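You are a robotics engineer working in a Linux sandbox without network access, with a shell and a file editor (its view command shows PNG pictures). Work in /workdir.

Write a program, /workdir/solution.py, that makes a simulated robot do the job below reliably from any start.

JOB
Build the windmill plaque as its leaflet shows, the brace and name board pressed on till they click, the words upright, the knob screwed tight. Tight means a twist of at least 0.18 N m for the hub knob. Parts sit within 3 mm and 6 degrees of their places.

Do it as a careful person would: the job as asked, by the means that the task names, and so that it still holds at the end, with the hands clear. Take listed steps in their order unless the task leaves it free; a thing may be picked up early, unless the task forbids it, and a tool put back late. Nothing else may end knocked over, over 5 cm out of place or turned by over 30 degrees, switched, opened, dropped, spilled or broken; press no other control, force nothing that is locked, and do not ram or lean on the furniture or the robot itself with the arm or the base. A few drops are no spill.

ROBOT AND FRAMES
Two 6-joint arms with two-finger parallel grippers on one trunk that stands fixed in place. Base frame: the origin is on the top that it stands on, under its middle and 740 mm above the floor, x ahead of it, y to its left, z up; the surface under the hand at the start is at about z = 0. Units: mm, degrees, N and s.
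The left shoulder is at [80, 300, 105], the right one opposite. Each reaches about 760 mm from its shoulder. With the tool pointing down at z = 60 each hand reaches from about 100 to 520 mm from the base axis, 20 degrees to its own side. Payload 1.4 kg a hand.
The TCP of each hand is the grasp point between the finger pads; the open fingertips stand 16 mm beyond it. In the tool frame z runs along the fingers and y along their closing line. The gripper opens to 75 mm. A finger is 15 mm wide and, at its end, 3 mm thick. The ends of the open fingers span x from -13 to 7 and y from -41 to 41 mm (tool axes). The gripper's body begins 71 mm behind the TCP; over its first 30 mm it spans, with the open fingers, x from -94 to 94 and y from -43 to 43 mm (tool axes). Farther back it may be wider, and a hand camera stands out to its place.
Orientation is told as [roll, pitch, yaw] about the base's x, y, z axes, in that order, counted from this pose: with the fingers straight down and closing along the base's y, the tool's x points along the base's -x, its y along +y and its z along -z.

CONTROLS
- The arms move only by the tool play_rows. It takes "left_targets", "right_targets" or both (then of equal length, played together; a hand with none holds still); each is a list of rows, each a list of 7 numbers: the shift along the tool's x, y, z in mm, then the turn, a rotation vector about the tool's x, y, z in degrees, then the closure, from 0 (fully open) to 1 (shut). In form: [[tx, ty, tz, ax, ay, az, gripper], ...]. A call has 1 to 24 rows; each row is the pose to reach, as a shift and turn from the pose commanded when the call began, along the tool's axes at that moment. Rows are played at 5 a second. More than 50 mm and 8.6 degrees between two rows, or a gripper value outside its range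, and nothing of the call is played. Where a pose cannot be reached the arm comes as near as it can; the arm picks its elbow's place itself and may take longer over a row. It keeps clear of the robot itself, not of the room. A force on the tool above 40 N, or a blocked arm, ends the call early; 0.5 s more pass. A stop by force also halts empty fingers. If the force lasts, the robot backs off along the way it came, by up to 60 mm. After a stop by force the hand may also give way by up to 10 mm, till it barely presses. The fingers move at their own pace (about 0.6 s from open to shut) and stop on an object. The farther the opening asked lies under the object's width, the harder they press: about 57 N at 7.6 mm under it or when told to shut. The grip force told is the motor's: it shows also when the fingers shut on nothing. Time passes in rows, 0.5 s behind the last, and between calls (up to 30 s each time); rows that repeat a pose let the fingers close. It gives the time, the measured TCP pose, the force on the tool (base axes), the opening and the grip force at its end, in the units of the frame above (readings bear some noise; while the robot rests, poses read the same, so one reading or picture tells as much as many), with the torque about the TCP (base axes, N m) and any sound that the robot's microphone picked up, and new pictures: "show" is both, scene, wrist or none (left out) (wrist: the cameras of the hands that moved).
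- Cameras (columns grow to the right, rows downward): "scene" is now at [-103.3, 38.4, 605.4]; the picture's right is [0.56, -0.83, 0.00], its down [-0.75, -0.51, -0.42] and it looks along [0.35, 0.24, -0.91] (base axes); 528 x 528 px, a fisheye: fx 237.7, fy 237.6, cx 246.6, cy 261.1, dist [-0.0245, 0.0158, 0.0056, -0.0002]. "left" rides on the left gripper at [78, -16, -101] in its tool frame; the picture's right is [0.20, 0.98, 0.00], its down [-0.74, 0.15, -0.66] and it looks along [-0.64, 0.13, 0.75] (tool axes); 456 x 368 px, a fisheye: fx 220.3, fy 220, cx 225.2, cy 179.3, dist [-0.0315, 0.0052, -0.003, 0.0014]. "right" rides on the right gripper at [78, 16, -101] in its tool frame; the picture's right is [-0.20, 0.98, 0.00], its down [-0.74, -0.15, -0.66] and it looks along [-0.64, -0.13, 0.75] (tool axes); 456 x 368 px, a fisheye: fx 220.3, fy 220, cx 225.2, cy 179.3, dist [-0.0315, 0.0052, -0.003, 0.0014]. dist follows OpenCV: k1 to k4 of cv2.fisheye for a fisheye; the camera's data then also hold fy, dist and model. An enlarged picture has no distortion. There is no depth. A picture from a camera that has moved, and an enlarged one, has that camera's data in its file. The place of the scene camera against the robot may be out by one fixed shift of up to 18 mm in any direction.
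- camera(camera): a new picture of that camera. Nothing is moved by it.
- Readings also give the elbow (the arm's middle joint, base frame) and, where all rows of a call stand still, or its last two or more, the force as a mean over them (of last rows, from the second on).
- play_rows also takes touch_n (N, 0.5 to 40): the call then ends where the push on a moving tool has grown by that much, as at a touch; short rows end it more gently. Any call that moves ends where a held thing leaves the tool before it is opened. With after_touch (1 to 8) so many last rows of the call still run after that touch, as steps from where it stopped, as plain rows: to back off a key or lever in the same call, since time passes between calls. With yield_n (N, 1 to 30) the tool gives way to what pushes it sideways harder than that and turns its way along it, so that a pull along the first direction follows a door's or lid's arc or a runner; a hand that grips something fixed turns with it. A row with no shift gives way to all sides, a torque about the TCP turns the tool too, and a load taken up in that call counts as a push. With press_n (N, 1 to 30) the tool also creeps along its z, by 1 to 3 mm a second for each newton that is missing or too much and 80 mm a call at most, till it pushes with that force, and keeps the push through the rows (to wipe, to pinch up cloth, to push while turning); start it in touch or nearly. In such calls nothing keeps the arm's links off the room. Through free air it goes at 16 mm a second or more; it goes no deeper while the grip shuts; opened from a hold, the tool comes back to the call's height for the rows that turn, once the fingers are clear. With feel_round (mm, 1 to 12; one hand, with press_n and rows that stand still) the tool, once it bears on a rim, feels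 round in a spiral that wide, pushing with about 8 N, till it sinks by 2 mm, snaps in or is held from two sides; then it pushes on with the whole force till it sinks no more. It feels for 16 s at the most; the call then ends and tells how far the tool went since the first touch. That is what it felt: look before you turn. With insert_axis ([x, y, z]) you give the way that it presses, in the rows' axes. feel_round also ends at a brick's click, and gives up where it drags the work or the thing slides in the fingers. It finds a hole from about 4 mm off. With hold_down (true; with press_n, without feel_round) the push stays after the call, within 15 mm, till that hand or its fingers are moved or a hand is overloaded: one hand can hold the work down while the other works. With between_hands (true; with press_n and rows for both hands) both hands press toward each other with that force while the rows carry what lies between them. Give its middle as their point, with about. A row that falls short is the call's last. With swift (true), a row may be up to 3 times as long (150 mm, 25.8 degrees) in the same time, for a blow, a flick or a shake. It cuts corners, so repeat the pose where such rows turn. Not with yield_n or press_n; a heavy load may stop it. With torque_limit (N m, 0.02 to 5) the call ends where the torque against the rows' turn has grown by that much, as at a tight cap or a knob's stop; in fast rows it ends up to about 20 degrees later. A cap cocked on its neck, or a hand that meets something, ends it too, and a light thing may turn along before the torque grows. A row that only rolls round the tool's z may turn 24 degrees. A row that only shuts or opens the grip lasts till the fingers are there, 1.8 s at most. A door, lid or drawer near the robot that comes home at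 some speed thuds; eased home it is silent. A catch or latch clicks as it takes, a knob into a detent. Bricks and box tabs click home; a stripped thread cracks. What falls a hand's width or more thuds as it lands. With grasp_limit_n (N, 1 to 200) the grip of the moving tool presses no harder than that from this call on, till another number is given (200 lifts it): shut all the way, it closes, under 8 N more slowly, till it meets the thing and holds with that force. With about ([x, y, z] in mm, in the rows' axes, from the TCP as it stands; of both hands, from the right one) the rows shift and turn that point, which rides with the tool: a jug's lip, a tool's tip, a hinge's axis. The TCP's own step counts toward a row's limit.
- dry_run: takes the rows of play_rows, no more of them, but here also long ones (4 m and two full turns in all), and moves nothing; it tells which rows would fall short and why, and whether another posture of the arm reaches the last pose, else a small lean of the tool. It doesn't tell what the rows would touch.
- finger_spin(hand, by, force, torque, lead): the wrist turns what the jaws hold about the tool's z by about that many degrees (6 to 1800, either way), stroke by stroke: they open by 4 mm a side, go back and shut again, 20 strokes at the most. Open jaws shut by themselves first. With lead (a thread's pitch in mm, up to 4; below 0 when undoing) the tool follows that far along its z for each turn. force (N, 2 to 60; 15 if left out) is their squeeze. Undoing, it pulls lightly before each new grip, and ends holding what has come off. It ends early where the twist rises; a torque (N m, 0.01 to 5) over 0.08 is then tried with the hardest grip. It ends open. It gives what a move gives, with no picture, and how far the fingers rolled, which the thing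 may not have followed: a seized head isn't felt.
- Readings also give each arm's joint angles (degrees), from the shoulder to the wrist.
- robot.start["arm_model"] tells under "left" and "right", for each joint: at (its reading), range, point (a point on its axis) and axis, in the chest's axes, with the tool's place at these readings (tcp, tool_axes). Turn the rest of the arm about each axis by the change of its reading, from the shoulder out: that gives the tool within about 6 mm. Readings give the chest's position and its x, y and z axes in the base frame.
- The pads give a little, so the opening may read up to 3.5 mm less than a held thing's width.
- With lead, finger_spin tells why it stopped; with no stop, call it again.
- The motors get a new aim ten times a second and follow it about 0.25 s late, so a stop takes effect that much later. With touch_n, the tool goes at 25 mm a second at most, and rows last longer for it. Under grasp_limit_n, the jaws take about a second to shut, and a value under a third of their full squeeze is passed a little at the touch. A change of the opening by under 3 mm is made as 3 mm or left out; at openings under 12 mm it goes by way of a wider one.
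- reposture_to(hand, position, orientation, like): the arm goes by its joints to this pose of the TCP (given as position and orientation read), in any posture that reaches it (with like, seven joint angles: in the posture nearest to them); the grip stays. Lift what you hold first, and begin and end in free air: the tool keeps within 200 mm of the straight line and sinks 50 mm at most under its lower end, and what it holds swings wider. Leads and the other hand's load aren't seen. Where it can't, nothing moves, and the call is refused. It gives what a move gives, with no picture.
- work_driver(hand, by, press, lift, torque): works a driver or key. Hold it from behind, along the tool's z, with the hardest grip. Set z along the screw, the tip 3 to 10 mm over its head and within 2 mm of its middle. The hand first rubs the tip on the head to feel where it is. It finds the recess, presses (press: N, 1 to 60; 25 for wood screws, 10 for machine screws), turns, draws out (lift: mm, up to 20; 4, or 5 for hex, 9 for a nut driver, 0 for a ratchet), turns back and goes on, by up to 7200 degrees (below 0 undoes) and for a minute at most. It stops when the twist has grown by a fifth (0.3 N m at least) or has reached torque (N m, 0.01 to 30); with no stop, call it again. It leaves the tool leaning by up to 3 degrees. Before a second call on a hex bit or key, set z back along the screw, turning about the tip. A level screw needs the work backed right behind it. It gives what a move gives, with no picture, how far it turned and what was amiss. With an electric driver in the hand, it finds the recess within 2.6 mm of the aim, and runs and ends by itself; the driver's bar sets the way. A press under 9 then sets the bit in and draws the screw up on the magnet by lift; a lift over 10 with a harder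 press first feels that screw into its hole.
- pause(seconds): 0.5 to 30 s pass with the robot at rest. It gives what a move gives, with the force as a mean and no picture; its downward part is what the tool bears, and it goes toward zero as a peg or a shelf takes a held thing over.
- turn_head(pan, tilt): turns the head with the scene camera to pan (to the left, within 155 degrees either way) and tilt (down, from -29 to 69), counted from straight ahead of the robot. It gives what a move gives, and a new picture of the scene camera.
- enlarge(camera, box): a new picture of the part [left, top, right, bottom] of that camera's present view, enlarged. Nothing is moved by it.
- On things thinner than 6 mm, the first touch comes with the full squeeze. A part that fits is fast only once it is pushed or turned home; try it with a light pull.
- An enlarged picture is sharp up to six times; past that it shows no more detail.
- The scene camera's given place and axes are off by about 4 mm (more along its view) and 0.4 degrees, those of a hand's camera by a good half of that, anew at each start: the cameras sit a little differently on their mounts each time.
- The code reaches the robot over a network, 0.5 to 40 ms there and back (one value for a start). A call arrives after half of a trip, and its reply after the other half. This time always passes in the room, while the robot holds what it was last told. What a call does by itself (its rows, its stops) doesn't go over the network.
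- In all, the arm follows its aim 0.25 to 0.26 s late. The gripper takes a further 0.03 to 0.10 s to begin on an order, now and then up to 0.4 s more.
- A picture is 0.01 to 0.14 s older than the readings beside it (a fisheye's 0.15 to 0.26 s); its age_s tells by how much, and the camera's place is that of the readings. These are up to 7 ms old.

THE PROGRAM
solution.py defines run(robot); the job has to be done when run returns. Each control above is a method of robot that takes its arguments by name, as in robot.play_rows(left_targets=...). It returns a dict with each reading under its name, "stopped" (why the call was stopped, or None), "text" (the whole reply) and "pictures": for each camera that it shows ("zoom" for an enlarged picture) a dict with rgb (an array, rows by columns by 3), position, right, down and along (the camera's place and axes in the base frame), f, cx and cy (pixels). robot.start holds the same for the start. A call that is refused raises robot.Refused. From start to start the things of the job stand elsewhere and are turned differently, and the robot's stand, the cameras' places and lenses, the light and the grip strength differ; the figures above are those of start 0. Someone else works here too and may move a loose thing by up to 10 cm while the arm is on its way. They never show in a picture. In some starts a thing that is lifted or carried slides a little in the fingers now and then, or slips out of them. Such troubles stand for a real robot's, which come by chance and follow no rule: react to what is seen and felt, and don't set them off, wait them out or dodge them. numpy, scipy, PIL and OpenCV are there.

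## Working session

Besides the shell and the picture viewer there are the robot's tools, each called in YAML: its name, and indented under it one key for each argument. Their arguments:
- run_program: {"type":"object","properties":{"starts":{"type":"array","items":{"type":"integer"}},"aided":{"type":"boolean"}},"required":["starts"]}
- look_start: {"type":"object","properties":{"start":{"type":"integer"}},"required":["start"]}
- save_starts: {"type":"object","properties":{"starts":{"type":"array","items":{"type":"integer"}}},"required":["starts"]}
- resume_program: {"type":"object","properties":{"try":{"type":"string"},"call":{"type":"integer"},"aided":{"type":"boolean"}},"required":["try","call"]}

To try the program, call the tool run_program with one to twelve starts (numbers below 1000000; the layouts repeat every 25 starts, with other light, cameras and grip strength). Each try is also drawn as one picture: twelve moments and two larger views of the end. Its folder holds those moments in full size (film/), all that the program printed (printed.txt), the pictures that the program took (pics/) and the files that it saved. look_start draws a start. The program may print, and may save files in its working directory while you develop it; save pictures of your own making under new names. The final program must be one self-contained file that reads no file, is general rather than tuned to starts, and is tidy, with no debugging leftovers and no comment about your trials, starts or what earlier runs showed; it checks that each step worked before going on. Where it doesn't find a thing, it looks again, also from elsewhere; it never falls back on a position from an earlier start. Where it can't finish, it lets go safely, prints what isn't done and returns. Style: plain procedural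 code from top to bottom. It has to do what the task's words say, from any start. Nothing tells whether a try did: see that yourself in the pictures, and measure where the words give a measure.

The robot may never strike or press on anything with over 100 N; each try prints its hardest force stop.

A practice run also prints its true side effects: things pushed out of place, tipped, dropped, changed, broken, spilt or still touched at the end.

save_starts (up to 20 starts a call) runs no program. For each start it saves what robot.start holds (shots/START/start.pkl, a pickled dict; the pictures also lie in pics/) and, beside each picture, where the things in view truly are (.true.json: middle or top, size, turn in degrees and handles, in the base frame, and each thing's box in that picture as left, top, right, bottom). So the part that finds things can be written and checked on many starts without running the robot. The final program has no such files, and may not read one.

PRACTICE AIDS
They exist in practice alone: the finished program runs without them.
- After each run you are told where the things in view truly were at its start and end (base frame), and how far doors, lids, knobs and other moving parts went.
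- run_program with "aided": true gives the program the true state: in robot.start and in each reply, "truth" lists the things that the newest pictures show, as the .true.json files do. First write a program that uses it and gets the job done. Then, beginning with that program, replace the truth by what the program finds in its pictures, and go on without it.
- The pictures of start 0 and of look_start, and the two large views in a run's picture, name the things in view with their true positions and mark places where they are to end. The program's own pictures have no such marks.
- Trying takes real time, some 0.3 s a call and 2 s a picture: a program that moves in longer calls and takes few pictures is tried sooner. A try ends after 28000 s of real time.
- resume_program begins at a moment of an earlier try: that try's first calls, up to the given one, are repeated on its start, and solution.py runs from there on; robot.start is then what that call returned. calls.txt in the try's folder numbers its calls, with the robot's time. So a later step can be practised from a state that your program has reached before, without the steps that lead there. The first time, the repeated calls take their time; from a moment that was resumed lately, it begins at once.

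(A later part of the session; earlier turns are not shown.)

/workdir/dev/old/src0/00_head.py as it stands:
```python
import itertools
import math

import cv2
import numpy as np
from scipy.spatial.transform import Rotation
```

```bash
cd /workdir/dev; cat src/00_head.py src/05_dbg.py src/10_pose.py src/20_solids.py src/25_kit.py
```

```text
"""Builds the windmill plaque: legs, brace, name board, wheel, red sails, silver sails, cover, knob.

The arms' readings are off by centimetres, so the mat and the plaque serve as landmarks: in every picture the
outlines of solid models are fitted to the edges seen, which places the camera, the parts and what the hand holds.
Lengths are in mm and angles in degrees.
"""
import itertools
import math

import cv2
import numpy as np
from scipy.linalg import block_diag
from scipy.ndimage import gaussian_filter1d, maximum_filter1d
from scipy.spatial.distance import cdist
from scipy.spatial.transform import Rotation
from scipy.special import expit


class Trouble(Exception):
    """A step that did not work and has to be tried anew."""


import pickle, copy, os, time
DBG = {"n": 0, "calls": 0, "file": None, "on": os.path.basename(os.getcwd()) != "dev", "t": 0, "truth": {}}
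np.set_printoptions(suppress=True, precision=2, linewidth=200)


def note(*a):
    text = " ".join("%.2f" % x if isinstance(x, float) else str(x) for x in a)
    if DBG["on"]:
        DBG["file"] = DBG["file"] or open("log.txt", "w")
        print("[%d]" % DBG["calls"], text, file=DBG["file"], flush=True)
    elif DBG.get("say"):
        print(text)


def packed(x):
    if isinstance(x, dict):
        if "paints" in x:
            return {**{k: v for k, v in x.items() if k not in ("paints", "rgb")}, "png": cv2.imencode(".png", x["rgb"].astype(np.uint8))[1]}
        if "planes" in x:
            for k, v in BODY.items():
                if v is x: return "BODY:" + k
        return {k: packed(v) for k, v in x.items() if k not in ("robot", "pictures")}
    return type(x)(packed(v) for v in x) if isinstance(x, (list, tuple)) else x


def keep(name, *args):
    if DBG["on"]:
        os.makedirs("keep", exist_ok=True)
        DBG["n"] += 1
        pickle.dump((packed(args), DBG["truth"]), open("keep/%04d_%04d_%s.pkl" % (DBG["calls"], DBG["n"], name), "wb"))


def record(control, arguments, reply):
    DBG["calls"] += 1
    if "truth" in reply and reply.get("pictures"): DBG["truth"] = reply["truth"]
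    if DBG["on"]:
        with open("replies.pkl", "ab") as f:
            pickle.dump((DBG["calls"], control, arguments, {k: v for k, v in reply.items() if k != "pictures"}), f)


# ---------------------------------------------------------------- poses (4 x 4 matrices)

UP = np.array([0.0, 0.0, 1.0])


def shift(x=0.0, y=0.0, z=0.0):
    pose = np.eye(4)
    pose[:3, 3] = x, y, z
    return pose


def turn(x=0.0, y=0.0, z=0.0):
    """The pose of a rotation vector."""
    pose = np.eye(4)
    pose[:3, :3] = cv2.Rodrigues(np.radians([x, y, z], dtype=float))[0]
    return pose


def inv(pose):
    out = np.eye(4)
    out[:3, :3] = pose[:3, :3].T
    out[:3, 3] = -pose[:3, :3].T @ pose[:3, 3]
    return out


def carry(pose, points):
    return np.asarray(points, float) @ pose[:3, :3].T + pose[:3, 3]


def nudged(pose, step):
    """The pose shifted by step[:3] and turned about its own origin by step[3:], in outer axes."""
    out = pose.copy()
    out[:3, :3] = turn(*step[3:])[:3, :3] @ pose[:3, :3]
    out[:3, 3] += step[:3]
    return out


def gap(start, end):
    """The step that nudges start onto end."""
    spin = Rotation.from_matrix(end[:3, :3] @ start[:3, :3].T).as_rotvec(degrees=True)
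    return np.r_[end[:3, 3] - start[:3, 3], spin]


def heading(pose):
    return math.degrees(math.atan2(pose[1, 0], pose[0, 0]))


def lean(pose):
    return math.degrees(math.acos(np.clip(pose[2, 2], -1.0, 1.0)))


def unit(vectors):
    return vectors / (np.linalg.norm(vectors, axis=-1, keepdims=True) + 1e-12)


def spread(*deviations):
    """The covariance of a nudge with these standard deviations."""
    return np.diag(np.square(deviations, dtype=float))


def spread_about(pivot, covariance, pose):
    """The covariance of a nudge of the pose, from that of a nudge about the pivot and in its axes."""
    slopes = block_diag(pivot[:3, :3], pivot[:3, :3])
    slopes[:3, 3:] = np.radians(np.cross(pivot[:3, :3].T, pose[:3, 3] - pivot[:3, 3]).T)
    return slopes @ covariance @ slopes.T


# ---------------------------------------------------------------- solids

def rectangle(x0, x1, y0, y1):
    return np.array([[x0, y0], [x1, y0], [x1, y1], [x0, y1]], float)


def circle(radius, x=0.0, y=0.0, sides=32):
    angles = np.arange(sides) * 2 * np.pi / sides
    return np.c_[x + radius * np.cos(angles), y + radius * np.sin(angles)]


def at_height(outline, z):
    return np.c_[outline, np.full(len(outline), float(z))]


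def loft(rings, paint, pose=np.eye(4)):
    """A convex solid through rings of corners, listed from the bottom up and anticlockwise.

    Each of its edges holds its two ends and the normals of the two faces that meet there.
    """
    rings = carry(pose, np.array(rings))
    ahead = np.roll(rings, -1, axis=1)
    sides = unit(np.cross(ahead[1:] - rings[:-1], rings[1:] - ahead[:-1]))
    ends = unit(np.cross(rings, ahead).sum(axis=1))
    count = rings.shape[1]
    layers = np.concatenate([np.tile(-ends[0], (1, count, 1)), sides, np.tile(ends[-1], (1, count, 1))])
    edges = [np.stack([rings, ahead, layers[:-1], layers[1:]], axis=2),
             np.stack([rings[:-1], rings[1:], sides, np.roll(sides, 1, axis=1)], axis=2)]
    normals = np.vstack([sides.reshape(-1, 3), -ends[0], ends[-1]])
    anchors = np.vstack([rings[:-1].reshape(-1, 3), rings[0, 0], rings[-1, 0]])
    return {"edges": np.vstack([edge.reshape(-1, 4, 3) for edge in edges]), "paint": paint,
            "planes": np.c_[normals, (normals * anchors).sum(axis=1)], "corners": rings.reshape(-1, 3)}


def prism(outline, z0, z1, paint, pose=np.eye(4)):
    return loft([at_height(outline, z0), at_height(outline, z1)], paint, pose)


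def lathe(profile, paint, x=0.0, y=0.0, sides=32):
    return loft([at_height(circle(radius, x, y, sides), z) for radius, z in profile], paint)


def rod(start, end, radius):
    way = unit(np.subtract(end, start))
    pose = shift(*start)
    pose[:3, :3] = Rotation.align_vectors([way], [UP])[0].as_matrix()
    return prism(circle(radius, sides=8), -0.8 * radius, math.dist(start, end) + 0.8 * radius, "black", pose)


def drawn(outline, z, paint):
    """A line on a top face: it shows where that face does, and hides nothing."""
    points = at_height(outline, z)
    normals = np.tile(UP, (len(points) - 1, 1))
    return {"edges": np.stack([points[:-1], points[1:], normals, normals], axis=1), "paint": paint}


def pierced(outer, inner, z0, z1, paint, hole_paint):
    """The pieces of a prism with a hole: the edges of both walls, and the sectors that hide what lies behind."""
    wall = prism(inner, z0, z1, paint)["edges"][:2 * len(inner)]
    wall[:, 2:, :2] *= -1
    pieces = [{"edges": prism(outer, z0, z1, paint)["edges"], "paint": paint}, {"edges": wall, "paint": hole_paint}]
    share = len(outer) // len(inner)
    for i in range(len(inner)):
        arc = np.roll(outer, -share * i, axis=0)[:share + 1]
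        sector = prism(np.vstack([inner[i], arc, inner[(i + 1) % len(inner)]]), z0, z1, paint)
        pieces.append({**sector, "edges": sector["edges"][:0]})
    return pieces


def shape(pieces):
    edges = np.vstack([piece["edges"] for piece in pieces])
    fold = (edges[:, 2] * edges[:, 3]).sum(axis=1)
    solids = [piece for piece in pieces if "planes" in piece]
    most = max(len(solid["planes"]) for solid in solids)
    centres = np.array([solid["corners"].mean(axis=0) for solid in solids])
    return {"edges": edges,
            "paint": np.repeat([piece["paint"] for piece in pieces], [len(piece["edges"]) for piece in pieces]),
            "sharp": (fold < 0.5) | (fold > 0.99999),
            "planes": np.array([np.resize(solid["planes"], (most, 4)) for solid in solids]),
            "corners": [solid["corners"] for solid in solids],
            "centres": centres,
            "radii": np.array([np.linalg.norm(solid["corners"] - centre, axis=1).max()
                               for solid, centre in zip(solids, centres)])}


def hidden(body, pose, eye, points, margin=0.0):
    """Which points the body, grown by the margin, hides from the eye."""
    back = inv(pose)
    eye, points = carry(back, eye), carry(back, points)
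    ways, centres = points - eye, body["centres"] - eye
    lengths = (ways ** 2).sum(axis=1, keepdims=True)
    reach = ways @ centres.T
    share = np.clip(reach / lengths, 0.0, 1.0)
    miss = (centres ** 2).sum(axis=1) - share * (2 * reach - share * lengths)
    rows, solids = np.nonzero(miss < (body["radii"] + 2 * margin) ** 2)
    planes = body["planes"][solids]
    near = (body["planes"] @ np.r_[eye, -1.0] - margin)[solids]
    far = np.einsum("nkj,nj->nk", planes[..., :3], points[rows]) - planes[..., 3] - margin
    with np.errstate(divide="ignore", invalid="ignore"):
        crossing = near / (near - far)
    enter = np.where(near > 0, np.where(far > 0, 1.0, crossing), 0.0).max(axis=1)
    leave = np.where(far > 0, crossing, 1.0).min(axis=1)
    out = np.zeros(len(points), bool)
    out[rows[enter < leave]] = True
    return out


def skin(body, spacing=7.0):
    """Points spread over the edges of a body."""
    shares = np.linspace(0, 1, 24)[:, None, None]
    points = (body["edges"][:, 0] * (1 - shares) + body["edges"][:, 1] * shares).reshape(-1, 3)
    points = points[np.argsort(points[:, 2], kind="stable")]
    return points[np.unique(np.floor(points / spacing), axis=0, return_index=True)[1]]


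def distance(points, body, pose, most=30.0):
    """How near the points come to a body, if nearer than the most that matters."""
    points = carry(inv(pose), points)
    rows, solids = np.nonzero(cdist(points, body["centres"]) < body["radii"] + most)
    planes = body["planes"][solids]
    return (np.einsum("nkj,nj->nk", planes[..., :3], points[rows]) - planes[..., 3]).max(axis=1).min(initial=most)


# ---------------------------------------------------------------- the kit

MAT_TOP = 9.0
MAT_HALF = np.array([170.0, 430.0])
PLAQUE_TOP = 25.0
PLAQUE_HALF = np.array([150.0, 115.0])
UPPER_PEG, LOWER_PEG = np.array([-78.0, 34.0]), np.array([-126.0, 47.0])
PEG_TOP = 20.0
HUB_X, HUB_TOP, SCREW_TOP = 40.0, 30.0, 70.0
BAR_HEIGHT = 12.0
LEG_HOLES = (-60.4, -10.67)
WHEEL_DISC = 5.0
SAIL_RADIUS = 60.0


def mat_body():
    pieces = [prism(rectangle(-MAT_HALF[0], MAT_HALF[0], -MAT_HALF[1], MAT_HALF[1]), -0.05, 0.0, "green")]
    pieces += [drawn([[x, -405], [x, 405]], 0.0, "grid") for x in range(-160, 161, 40)]
    pieces += [drawn([[-158, y], [158, y]], 0.0, "grid") for y in range(-390, 411, 40)]
    return shape(pieces)


def leaflet_body():
    return shape([prism(rectangle(0, 4, -212, 212), 0.0, 303.0, "white", turn(y=29.4))])


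def fittings():
    """The pegs, the hub, its square post and its screw."""
    pieces = [lathe([(3, 0.1), (3, PEG_TOP - 1.3), (1.7, PEG_TOP)], "wood", x, side * y, 12)
              for x, y in (UPPER_PEG, LOWER_PEG) for side in (1, -1)]
    pieces.append(lathe([(20, 0.1), (20, HUB_TOP - 1), (19, HUB_TOP)], "black", HUB_X))
    pieces.append(loft([at_height(rectangle(HUB_X - half, HUB_X + half, -half, half), z)
                        for half, z in ((7, HUB_TOP + 0.1), (7, 43.8), (5, 45.8))], "wood"))
    pieces.append(lathe([(3, 45.9), (3, SCREW_TOP - 1.2), (1.8, SCREW_TOP)], "steel", HUB_X, sides=12))
    return pieces


def plaque_body():
    """The origin is the middle of its face; x points from the pegs to the hub."""
    grooves = [drawn([[-148, y], [148, y]], 0.0, "groove") for y in (-57.72, 0.0, 57.72)]
    return shape([prism(rectangle(-150, 150, -115, 115), -14.0, 0.0, "white"), *grooves, *fittings()])


def bar_body(length, width, paint, holes=()):
    pieces = [prism(rectangle(-length / 2, length / 2, -width / 2, width / 2), 0.0, BAR_HEIGHT, paint)]
    return shape(pieces + [drawn(circle(3.6, x, sides=16)[np.r_[:16, 0]], BAR_HEIGHT, "hole") for x in holes])


def wheel_body():
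    pieces = pierced(circle(82, sides=48), circle(74.6, sides=24), 0.0, WHEEL_DISC, "black", "black")
    square, eighth = circle(7.35 * math.sqrt(2), sides=4), turn(z=45)[:2, :2]
    pieces += pierced(circle(28) @ eighth.T, square @ eighth.T, 0.0, WHEEL_DISC, "black", "hole")
    pieces[-5]["edges"] = pieces[-5]["edges"][:4]
    pieces += pierced(circle(13.5) @ eighth.T, square @ eighth.T, WHEEL_DISC, 16.0, "black", "hole")
    pieces[-5]["edges"] = pieces[-5]["edges"][4:]
    arc = np.radians(np.linspace(11.8, 33.2, 4))
    wedge = np.vstack([[13.5, 5.6], 27.4 * np.c_[np.cos(arc), np.sin(arc)]])
    for angle in range(0, 360, 45):
        pieces.append(prism(rectangle(26, 76, -2.95, 2.95), 0.15, WHEEL_DISC - 0.1, "black", turn(z=angle)))
        pieces.append(prism(wedge, WHEEL_DISC + 0.1, 15.5, "black", turn(z=angle)))
        x, y, _ = carry(turn(z=angle), [22, 0, 0])
        pieces.append(lathe([(2, WHEEL_DISC + 0.1), (2, 11.8), (0.4, 13.4)], "wood", x, y, 8))
    return shape(pieces)


def sail_body(paint):
    """The origin is under its middle; x points from the stem to the blade."""
    corner = np.radians(np.linspace(0, 109, 5))
    half = np.vstack([np.c_[40.8 + 4.2 * np.cos(corner), 22.3 + 4.2 * np.sin(corner)], [-1.2, 12.1]])
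    blade = prism(np.vstack([half, half[::-1] * [1, -1]]), -1, 1, paint, shift(z=13) @ turn(x=11))
    return shape([prism(rectangle(-45, 31, -5, 5), 0.0, BAR_HEIGHT, paint), blade])


def cover_body():
    rim = circle(3.6, sides=16)[np.r_[:16, 0]]
    return shape([lathe([(28, 0), (28, 11)], "white", sides=48), drawn(rim, 11.0, "hole")])


def knob_body():
    foot = lathe([(11, 0), (9.8, 3.5)], "black")
    return shape([foot, lathe([(9.8, 3.5), (13, 9), (14, 16), (12.4, 22), (6.5, 28.3), (1.5, 30)], "black")])


# For each kind: its solid, its colour, and the turn after which its outline repeats.
KINDS = {"mat": (mat_body(), "green", 180), "plaque": (plaque_body(), "white", 180),
         "leaflet": (leaflet_body(), "white", 360),
         "leg": (bar_body(150, 14, "black", LEG_HOLES), "black", 180),
         "brace": (bar_body(90, 14, "black"), "black", 180),
         "name board": (bar_body(130, 28, "red"), "red", 180),
         "wheel": (wheel_body(), "black", 45),
         "red sail": (sail_body("red"), "red", 360), "silver sail": (sail_body("white"), "white", 360),
         "cover": (cover_body(), "white", 1), "knob": (knob_body(), "black", 1)}
BODY, PAINT, PERIOD = ({kind: entry[i] for kind, entry in KINDS.items()} for i in range(3))
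PARTS = list(KINDS)[3:]
SKIN = {kind: skin(BODY[kind]) for kind in PARTS}
FITTINGS = shape(fittings())
MAT_RIM = {**BODY["mat"], "sharp": BODY["mat"]["paint"] != "grid"}
```

```bash
cd /workdir/dev; cat src/30_cam.py src/35_fit.py src/40_arm.py
```

```text
# ---------------------------------------------------------------- pictures

def picture(data, gains):
    """A picture with its lens and its colours; gains are that camera's last white balance, kept up to date."""
    pose = shift(*data["position"])
    pose[:3, :3] = Rotation.from_matrix(np.column_stack([data["right"], data["down"], data["along"]])).as_matrix()
    rgb = np.ascontiguousarray(data["rgb"], np.float32)
    return {"rgb": rgb, "pose": pose, "paints": paints(rgb, gains),
            "focal": np.array([data["f"], data.get("fy", data["f"])], float),
            "centre": np.array([data["cx"], data["cy"]], float),
            "dist": np.array(data["dist"], float) if data.get("model") == "fisheye" else None}


def paints(rgb, gains):
    """How green, red, black and white each pixel is, after a white balance on the mat."""
    smooth = cv2.GaussianBlur(rgb, (0, 0), 0.7)
    red, green, blue = np.moveaxis(smooth, 2, 0)
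    mat = (green > 1.17 * red) & (green > 1.05 * blue) & (green > 45)
    if mat.mean() > 0.03:
        gains[:] = np.array([81.0, 115.0, 90.0]) / np.median(smooth[mat], axis=0)
    red, green, blue = np.moveaxis(np.log(smooth * gains + 8), 2, 0)
    light = np.maximum(red, green)
    greenish = expit((green - red - 0.16) / 0.03) * expit((green - blue - 0.07) / 0.04)
    reddish = expit((red - green - 0.45) / 0.06)
    plain = (1 - greenish) * (1 - reddish)
    cool = expit((blue - red + 0.14) / 0.025)
    bright = expit((light - math.log(100)) / 0.07)
    return {"green": greenish, "red": reddish * expit((blue - green + 0.3) / 0.04),
            "black": plain * (1 - bright) * expit((blue - red + 0.25) / 0.05),
            "white": np.maximum(plain * bright * cool, expit((smooth.min(axis=2) - 243) / 2))}


def bend(dist, angle):
    square = angle * angle
    return angle * (1 + square * (dist[0] + square * (dist[1] + square * (dist[2] + square * dist[3]))))


def project(pic, points):
    local = carry(inv(pic["pose"]), points)
    if pic["dist"] is None:
        scale = 1 / np.maximum(local[..., 2], 1e-3)
    else:
        radius = np.hypot(local[..., 0], local[..., 1]) + 1e-9
        scale = bend(pic["dist"], np.minimum(np.arctan2(radius, local[..., 2]), 1.5)) / radius
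    return pic["centre"] + pic["focal"] * local[..., :2] * scale[..., None]


def in_view(pic, pixels, border=2.0):
    height, width = pic["rgb"].shape[:2]
    inside = ((pixels >= border) & (pixels <= np.array([width, height]) - 1 - border)).all(axis=-1)
    if pic["dist"] is not None:
        inside &= np.linalg.norm((pixels - pic["centre"]) / pic["focal"], axis=-1) < 0.97
    return inside


def sample(image, pixels):
    """The image at an array of rows of pixels."""
    if not pixels.size:
        return np.zeros(pixels.shape[:2] + image.shape[2:])
    return cv2.remap(np.asarray(image, np.float32), np.asarray(pixels, np.float32), None, cv2.INTER_LINEAR,
                     borderMode=cv2.BORDER_REPLICATE)


def unseen(pic, points, blockers):
    """Which points lie outside the picture or behind one of the blockers (body, pose, margin)."""
    out = ~in_view(pic, project(pic, points))
    for body, pose, margin in blockers:
        out[~out] = hidden(body, pose, pic["pose"][:3, 3], points[~out], margin)
    return out


def outline(pic, body, pose, blockers=(), spacing=5.0):
    """Points along those edges of a body that the picture shows, with their outward normals in the picture."""
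    eye = pic["pose"][:3, 3]
    edges = body["edges"]
    facing = np.einsum("nkj,nj->nk", edges[:, 2:], unit(carry(inv(pose), eye) - edges[:, 0]))
    rim = (facing[:, 0] > 0) != (facing[:, 1] > 0)
    shown = np.flatnonzero(rim | ((facing.min(axis=1) > 0.1) & body["sharp"]))
    ends = unit(carry(pose, edges[shown, :2]) - eye)
    span = np.arccos(np.clip((ends[:, 0] * ends[:, 1]).sum(axis=1), -1, 1)) * pic["focal"][0] / spacing
    counts = np.diff(np.r_[0, np.floor(np.cumsum(span) + 0.5)]).astype(int)
    edge = np.repeat(shown, counts)
    share = (np.arange(len(edge)) - np.repeat(np.cumsum(counts) - counts, counts) + 0.5) / np.repeat(counts, counts)
    way = (edges[edge, 1] - edges[edge, 0]) @ pose[:3, :3].T
    points = carry(pose, edges[edge, 0]) + way * share[:, None]
    outward = unit(edges[edge, 2] + edges[edge, 3]) @ pose[:3, :3].T
    keep = ~unseen(pic, points + 0.1 * outward, [*blockers, (body, pose, 0.0)])
    edge, way, points, outward = edge[keep], unit(way[keep]), points[keep], outward[keep]
    pixels = project(pic, points)
    across = unit(np.cross(way, points - eye))
    across *= np.where((across * outward).sum(axis=1) < 0, -1.0, 1.0)[:, None]
    tangent = unit(project(pic, points + 0.1 * way) - pixels)
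    normal = np.c_[-tangent[:, 1], tangent[:, 0]]
    scale = ((project(pic, points + 0.1 * across) - pixels) * normal).sum(axis=1) / 0.1
    return {"points": points, "pixels": pixels, "normal": normal * np.sign(scale)[:, None],
            "across": across * np.abs(scale)[:, None], "paint": body["paint"][edge],
            "edge": edge, "share": share[keep],  # dbg
            "rim": rim[edge] & ~hidden(body, pose, eye, eye + 3 * (points + 0.5 * across - eye))}


def leverage(edge, pose):
    """How many pixels each point of an outline moves outward for each component of a nudge of that pose."""
    return np.c_[edge["across"], np.radians(np.cross(edge["points"] - pose[:3, 3], edge["across"]))]


def crossings(edge, reach):
    """Rows of pixels across an outline, from inside to outside."""
    return edge["pixels"][:, None] + np.arange(-reach - 4, reach + 5)[:, None] * edge["normal"][:, None]


def contrast(pic, edge, reach):
    """How strong an edge, or the thin line that is drawn there, shows at each step across an outline."""
    rows = crossings(edge, reach)
    along = 1.5 * edge["normal"][:, None, ::-1] * [-1, 1]
    colours = sum(sample(pic["rgb"], rows + side * along) for side in (-1, 0, 1)) / 3
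    grey = colours.mean(axis=2)
    step = np.sqrt((gaussian_filter1d(colours, 1.0, axis=1, order=1) ** 2).mean(axis=2))
    hollow = gaussian_filter1d(grey, 1.5, axis=1, order=2)
    paint = edge["paint"][:, None]
    strength = np.select([paint == "groove", paint == "grid"], [3 * hollow, -6 * hollow], step)
    strength *= 10 / np.sqrt(gaussian_filter1d(grey, 3.0, axis=1) + 10) * in_view(pic, rows, 1.0)
    return np.maximum(strength, 0)[:, 4:-4]


def likeness(pic, edge, reach):
    """How well each step across an outline passes for it, from 0 to 1: its colour has to end there."""
    rows = crossings(edge, reach)
    lines = np.isin(edge["paint"], ("grid", "groove"))
    out = np.minimum(contrast(pic, edge, reach) / 6, 1.0) * np.where(lines, 0.6, 0.2)[:, None]
    for paint, image in pic["paints"].items():
        chosen = edge["rim"] & (edge["paint"] == paint)
        values = sample(image, rows[chosen])
        fall = (values[:, 2:-6] - values[:, 6:-2]) * in_view(pic, rows[chosen, 4:-4], 3.0)
        out[chosen] = np.maximum(out[chosen], fall)
    return out


def nearest_edges(pic, edge, reach):
    """How far out from each point of an outline the picture's edge lies, and how strong it is."""
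    strength = contrast(pic, edge, reach)
    before, here, after = strength[:, :-2], strength[:, 1:-1], strength[:, 2:]
    steps = np.arange(1 - reach, reach)
    peaks = here * (here >= before) * (here > after)
    best = np.arange(len(peaks)), np.argmax(np.minimum(peaks, 12 + 0.2 * peaks) * np.exp(-2 * (steps / reach) ** 2), 1)
    fine = 0.5 * (before[best] - after[best]) / np.minimum(before[best] - 2 * here[best] + after[best], -1e-6)
    return steps[best[1]] + np.clip(fine, -0.5, 0.5), peaks[best]


# ---------------------------------------------------------------- fitting solids to pictures
#
# A thing has a kind, a body, a pose and the covariance ("spread") of that pose. A shot has its pictures, all from
# one camera pose, the spread of that pose, and the blockers that hide things in it.

def thing(kind, pose, covariance, body=None):
    return {"kind": kind, "body": body or BODY[kind], "pose": pose, "spread": covariance}


def aim(shot, pose):
    for holder in (shot, *shot["pics"]):
        holder["pose"] = pose


def edges_of(shot, pic, item, others):
    spacing = {"mat": 8.0, "plaque": 5.0}.get(item["kind"], 3.0) * (1.0 if pic["dist"] is not None else 1.5)
    blockers = [(other["body"], other["pose"], 0.3) for other in others
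                if other is not item and other["kind"] != "mat"]
    return outline(pic, item["body"], item["pose"], shot["blockers"] + blockers, spacing)


def best_nudge(outlines, pose, covariance):
    """The likeliest nudge of a pose that lays outlines (picture, edge) on their pictures, by rounds of draws."""
    root = np.linalg.cholesky(covariance)
    slopes = np.vstack([leverage(edge, pose) for _, edge in outlines]) @ root
    if len(slopes) < 10:
        return np.zeros(6)
    reach = int(np.clip(3.5 * np.percentile(np.linalg.norm(slopes, axis=1), 90), 5, 70))
    fits = np.vstack([likeness(pic, edge, reach) for pic, edge in outlines])
    dice = np.random.default_rng(0)
    best, mean, scatter = np.zeros(6), np.zeros(6), 1.7 * np.eye(6)
    for blur in (0.12, 0.08, 0.05, 0.03, 0.0):
        width = max(0.7, blur * reach)
        table = np.pad(gaussian_filter1d(maximum_filter1d(fits, int(width) | 1), width), ((0, 0), (1, 1)))
        table /= math.sqrt(width)
        draws = np.vstack([best, dice.multivariate_normal(mean, scatter, 100 * min(reach, 25))])
        steps = np.clip(np.rint(draws @ slopes.T).astype(int) + reach + 1, 0, 2 * reach + 2)
        scores = table[np.arange(len(table)), steps].sum(axis=1)
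        elite = draws[np.argsort(0.012 * (draws ** 2).sum(axis=1) - np.log(scores + 1e-6))[:30]]
        best, mean, scatter = elite[0], elite.mean(axis=0), 1.5 * np.cov(elite.T) + 1e-3 * np.eye(6)
    return root @ best


def fit(shot, items, others=(), rough=(), reaches=(6, 4, 3, 3)):
    """Moves the camera and the items till their outlines lie on the pictures' edges.

    The rough ones (the shot itself, or items) are first sought over their whole spread. The others only hide.
    Each item gets its "seen" count of outline points and their "match" from 0 to 1.
    """
    movers, everything = [shot, *items], [*items, *others]
    starts = [mover.get("prior", mover["pose"]) for mover in movers]
    prior = block_diag(*[np.linalg.inv(mover["spread"]) for mover in movers])
    steps = np.array([gap(start, mover["pose"]) for start, mover in zip(starts, movers)])

    def move():
        aim(shot, nudged(starts[0], steps[0]))
        for item, start, step in zip(items, starts[1:], steps[1:]):
            item["pose"] = nudged(start, step)

    for mover in rough:
        index = [mover is each for each in movers].index(True)
        group = [mover] if index else items
        outlines = [(pic, edges_of(shot, pic, item, everything)) for pic in shot["pics"] for item in group]
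        steps[index] += best_nudge(outlines, mover["pose"], mover["spread"]) * (1 if index else -1)
        move()
    for reach in reaches:
        normal, pull = prior.copy(), -prior @ steps.ravel()
        for index, item in enumerate(items, 1):
            found = []
            for pic in shot["pics"]:
                edge = edges_of(shot, pic, item, everything)
                offsets, strength = nearest_edges(pic, edge, reach)
                weights = np.clip((strength - 1.5) / 6, 0, 1) / (1 + (offsets / max(0.6, reach / 6)) ** 2)
                slopes = np.zeros((len(offsets), len(movers), 6))
                slopes[:, 0], slopes[:, index] = -leverage(edge, shot["pose"]), leverage(edge, item["pose"])
                slopes = slopes.reshape(len(offsets), steps.size)
                normal += slopes.T @ (slopes * weights[:, None])
                pull += slopes.T @ (weights * offsets)
                telling = edge["rim"] | np.isin(edge["paint"], ("grid", "groove"))
                found.append((np.exp(-0.5 * offsets ** 2) * (strength > 2))[telling])
            found = np.concatenate(found)
            item["seen"], item["match"] = len(found), found.sum() / max(len(found), 1)
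        steps += np.linalg.solve(normal, pull).reshape(-1, 6)
        move()
    covariance = np.linalg.inv(normal)
    for index, mover in enumerate(movers):
        mover.pop("prior", None)
        mover["spread"] = covariance[6 * index:6 * index + 6, 6 * index:6 * index + 6]


def sharpness(pic, points):
    """The picture's pixels per mm on level ground at these points."""
    ways = pic["pose"][:3, 3] - points
    return pic["focal"][0] * ways[..., 2] / (ways ** 2).sum(axis=-1)


def top_view(pic, low, high, z, cell, blockers):
    """A level grid of points (rows along x), their pixels, and which of them the picture shows well."""
    x, y = np.meshgrid(np.arange(low[0], high[0], cell), np.arange(low[1], high[1], cell), indexing="ij")
    points = np.dstack([x, y, np.full(x.shape, float(z))])
    known = ~unseen(pic, points.reshape(-1, 3), blockers).reshape(x.shape)
    return points, project(pic, points), known & (sharpness(pic, points) > (0.27 if cell < 4 else 0.1))


def shadow(body, pose, eye, low, size, z, cell):
    """How much of each cell of a level grid a body covers, as seen from the eye."""
    mask = np.zeros(3 * np.array(size), np.uint8)
    for corners in body["corners"]:
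        corners = carry(pose, corners)
        corners = eye + (corners - eye) * ((z - eye[2]) / np.minimum(corners[:, 2:] - eye[2], -20.0))
        hull = cv2.convexHull(np.rint(48 * (corners[:, 1::-1] - low[1::-1]) / cell + 16).astype(np.int32))
        cv2.fillConvexPoly(mask, hull, 255, shift=4)
    return cv2.resize(mask, None, fx=1 / 3, fy=1 / 3, interpolation=cv2.INTER_AREA).astype(np.float32) / 255


def grown(image, radius):
    width = 2 * round(radius) + 1
    return cv2.dilate(image.astype(np.float32), cv2.getStructuringElement(cv2.MORPH_ELLIPSE, (width, width)))


def search(pic, kind, poses, radius, blockers, cell=1.5):
    """Slides the poses within the radius to where the kind's colour fills its outline best, and ends around it.

    Gives the best one's score (1 for a perfect fit in full view), its share in view, its area and the pose.
    """
    body, eye = BODY[kind], pic["pose"][:3, 3]
    middle = carry(poses[0], body["centres"][0] * UP)
    half = np.linalg.norm(np.vstack(body["corners"]), axis=1).max() + 25
    slack = round(radius / cell)
    low = middle[:2] - half - slack * cell
    _, pixels, known = top_view(pic, low, 2 * middle[:2] - low, middle[2], cell, blockers)
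    paint = sample(pic["paints"][PAINT[kind]], pixels)
    if kind == "mat":
        paint += sample(sum(pic["paints"].values()) - pic["paints"]["green"], pixels) / 2
    elif PAINT[kind] == "red":
        paint = -grown(-grown(paint, 5 / cell), 5 / cell)
    known = known.astype(np.float32)
    paint = cv2.GaussianBlur(paint * known, (0, 0), 1.0)
    size = tuple(np.array(known.shape) - 2 * slack)
    results = []
    for pose in poses:
        inside = shadow(body, pose, eye, low + slack * cell, size, middle[2], cell)
        around = grown(inside, 5) - grown(inside, 2)
        inside = cv2.GaussianBlur(inside, (0, 0), 1.0)
        area = (inside ** 2).sum()
        scores = (cv2.matchTemplate(paint, 2 * inside - 0.7 * around, cv2.TM_CCORR)
                  - cv2.matchTemplate(known, inside ** 2, cv2.TM_CCORR))
        row, column = np.unravel_index(scores.argmax(), scores.shape)
        shown = (known[row:row + size[0], column:column + size[1]] * inside ** 2).sum()
        results.append((scores[row, column] / area, shown / area, area * cell ** 2,
                        shift((row - slack) * cell, (column - slack) * cell) @ pose))
    return max(results, key=lambda result: result[0])


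# ---------------------------------------------------------------- the arms' geometry

HANDS = ("left", "right")
SIDE = {"left": 1.0, "right": -1.0}
OTHER = {"left": "right", "right": "left"}
DOWN = np.diag([-1.0, 1.0, -1.0, 1.0])
# With the upper arm upright and the tool down: a point on each joint's axis, the axis, and the tool.
JOINT_POINTS = np.array([[60, 0, 64], [80, 0, 105], [80, 0, 369], [325, 0, 429], [325, 0, 355], [325, 0, 320]], float)
JOINT_AXES = np.array([[0, 0, -1], [0, 1, 0], [0, 1, 0], [0, 1, 0], [1, 0, 0], [0, 0, 1]], float)
JOINT_ZERO = np.array([0, 0, 90, 90, 90, 0], float)
JOINT_LOW = np.array([-148, -88, 2, -88, 2, -118], float)
JOINT_HIGH = np.array([173, 118, 175, 88, 178, 118], float)
TOOL_ZERO = shift(281.0, 0.0, 188.7) @ DOWN


def chain(hand, joints):
    """The joints' points and axes, and the tool's pose, at these joint angles."""
    mirror = np.array([SIDE[hand], 1.0, SIDE[hand]])
    pose = shift(0.0, 300.0 * SIDE[hand], 0.0)
    points, axes = [], []
    for point, axis, angle in zip(JOINT_POINTS, JOINT_AXES * mirror, joints - JOINT_ZERO):
        points.append(carry(pose, point))
        axes.append(pose[:3, :3] @ axis)
        pose = pose @ shift(*point) @ turn(*(axis * angle)) @ shift(*-point)
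    return np.array(points), np.array(axes), pose @ TOOL_ZERO


def joints_for(hand, tool):
    """The elbow-up joint angles for a tool pose, or None where it is too far away."""
    side = SIDE[hand]
    wrist = carry(tool, [-44.0, 0.0, -166.3]) - [60.0, 300.0 * side, 105.0]
    swing = math.atan2(wrist[1], wrist[0])
    local = turn(z=-math.degrees(swing))[:3, :3] @ tool[:3, :3] @ DOWN[:3, :3]
    pitch = math.atan2(local[0, 2], local[2, 2])
    sway = -math.asin(np.clip(local[1, 2], -1, 1))
    roll = math.atan2(local[1, 0], local[1, 1])
    out = math.hypot(wrist[0], wrist[1]) - 20.0 + 74.0 * math.sin(pitch)
    rise = wrist[2] + 74.0 * math.cos(pitch)
    upper, fore, crook = 264.0, math.hypot(245.0, 60.0), math.atan2(60.0, 245.0)
    span = math.hypot(out, rise)
    if not 40.0 < span < upper + fore:
        return None
    shoulder = math.atan2(out, rise) - math.acos((upper ** 2 + span ** 2 - fore ** 2) / (2 * upper * span))
    elbow = math.acos((span ** 2 - upper ** 2 - fore ** 2) / (2 * upper * fore)) + crook - math.pi / 2
    return JOINT_ZERO + np.degrees([-side * swing, shoulder, elbow, pitch - shoulder - elbow, side * sway, side * roll])


# An arm's error: six joint offsets, the shift and the tilt of its base, and a nudge that holds only near one pose.
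ERROR_SIZES = np.array([2.2] * 6 + [12.0, 12.0, 1.5, 0.15, 0.15] + [1.2] * 3 + [0.3] * 3)
LOCAL = slice(11, 17)


def base_error(error):
    return shift(*error[6:9]) @ turn(*error[9:11])


def tool_at(arm, joints, error=None):
    """Where the tool truly is at these joint readings."""
    error = arm["error"] if error is None else error
    return nudged(base_error(error) @ chain(arm["hand"], joints + error[:6])[2], error[LOCAL])


def readings_for(arm, tool):
    """The joint readings at which the tool truly has this pose, or None."""
    error = arm["error"]
    joints = joints_for(arm["hand"], inv(base_error(error)) @ nudged(tool, -error[LOCAL]))
    return None if joints is None else joints - error[:6]


def told_tool(reading, hand):
    pose = shift(*reading[hand + "_position"])
    pose[:3, :3] = Rotation.from_euler("xyz", reading[hand + "_orientation"], degrees=True).as_matrix()
    return pose @ DOWN


def joints_now(cell, hand):
    joints = joints_for(hand, told_tool(cell["reading"], hand))
    return np.delete(np.array(cell["reading"][hand + "_joint angles"], float), 2) if joints is None else joints


def tool_now(cell, hand):
    return tool_at(cell["arms"][hand], joints_now(cell, hand))


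def width_now(cell, hand):
    return cell["reading"][hand + "_width"]


# A finger's cross sections in the tool's axes: z, the span in x, and the thickness.
FINGER = [(-52.0, -51.7, 5.6, 23.9), (-13.0, -29.2, 5.3, 7.7), (16.0, -8.3, 4.5, 2.9)]
FINGERTIP = np.array([-1.9, 0.0, 16.0])
FULL_OPENING = 75.0


def finger_pieces(width, sections):
    pieces = []
    for side in (1, -1):
        rings = [at_height(rectangle(x0, x1, *sorted([side * (width / 2 + 0.36), side * (width / 2 + thickness)])), z)
                 for z, x0, x1, thickness in sections]
        pieces += [loft(pair, "black") for pair in zip(rings, rings[1:])]
    return pieces


def fingers_body(width):
    """The fingers, with only those edges that show as their outline."""
    pieces = finger_pieces(width, FINGER)
    for piece in pieces:
        piece["edges"] = piece["edges"][piece["edges"][:, :2, 2].max(axis=1) > FINGER[0][0]]
    body = shape(pieces)
    body["sharp"][:] = False
    return body


def gripper_body(width):
    return shape([*finger_pieces(width, [(-75.0, -60.0, 8.0, 26.0), *FINGER]),
                  prism(rectangle(-95, 20, -50, 50), -200.0, -64.0, "black")])


def gripper_points(width):
    """Points all over the lower side of the hand, in the tool's axes."""
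    z = np.array([16, 11, 5, -3, -13, -26, -39, -52.0])
    x0, x1, thickness = (np.interp(z, *np.array(FINGER).T[[0, i]]) for i in (1, 2, 3))
    fingers = [np.c_[x0 + share * (x1 - x0), side * (width / 2 + outer * thickness), z]
               for share in (0, 0.25, 0.5, 0.75, 1) for side in (1, -1) for outer in (0, 1)]
    body = itertools.product(np.linspace(-94, 94, 9), (-43, -15, 15, 43), (-71, -120))
    return np.vstack([*fingers, list(body), at_height(circle(50, -44, sides=8), -200)])


def stand_pieces():
    """The arms' feet and the pole of the scene camera."""
    pieces = [lathe([(44, 0), (44, 55)], "black", 8, sides=12), rod([8, 0, 50], [-120, 0, 500], 24)]
    for y in (300, -300):
        pieces += [prism(rectangle(25, 95, y - 100, y + 100), 0.0, 8.0, "black"),
                   lathe([(48, 0), (48, 140)], "black", 62, y, 12)]
    return pieces


def arm_pieces(cell, hand):
    arm = cell["arms"][hand]
    points, _, tool = chain(hand, joints_now(cell, hand) + arm["error"][:6])
    points, tool = carry(base_error(arm["error"]), points), base_error(arm["error"]) @ tool
    crook = points[2] + 60 * unit(np.cross(points[3] - points[2], np.cross(UP, points[3] - points[0])))
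    return [rod(points[1], points[2], 45), rod(points[2], crook, 50), rod(crook, points[3], 45),
            rod(points[3], points[4], 45), rod(points[4], carry(tool, [-44, 0, -100]), 45),
            prism(rectangle(-95, 100, -62, 62), -125.0, -50.0, "black", tool),
            *[prism(rectangle(-45, 6, y - 15, y + 15), -50.0, 16.0, "black", tool)
              for y in np.array([1, -1]) * (width_now(cell, hand) / 2 + 10)]]
```

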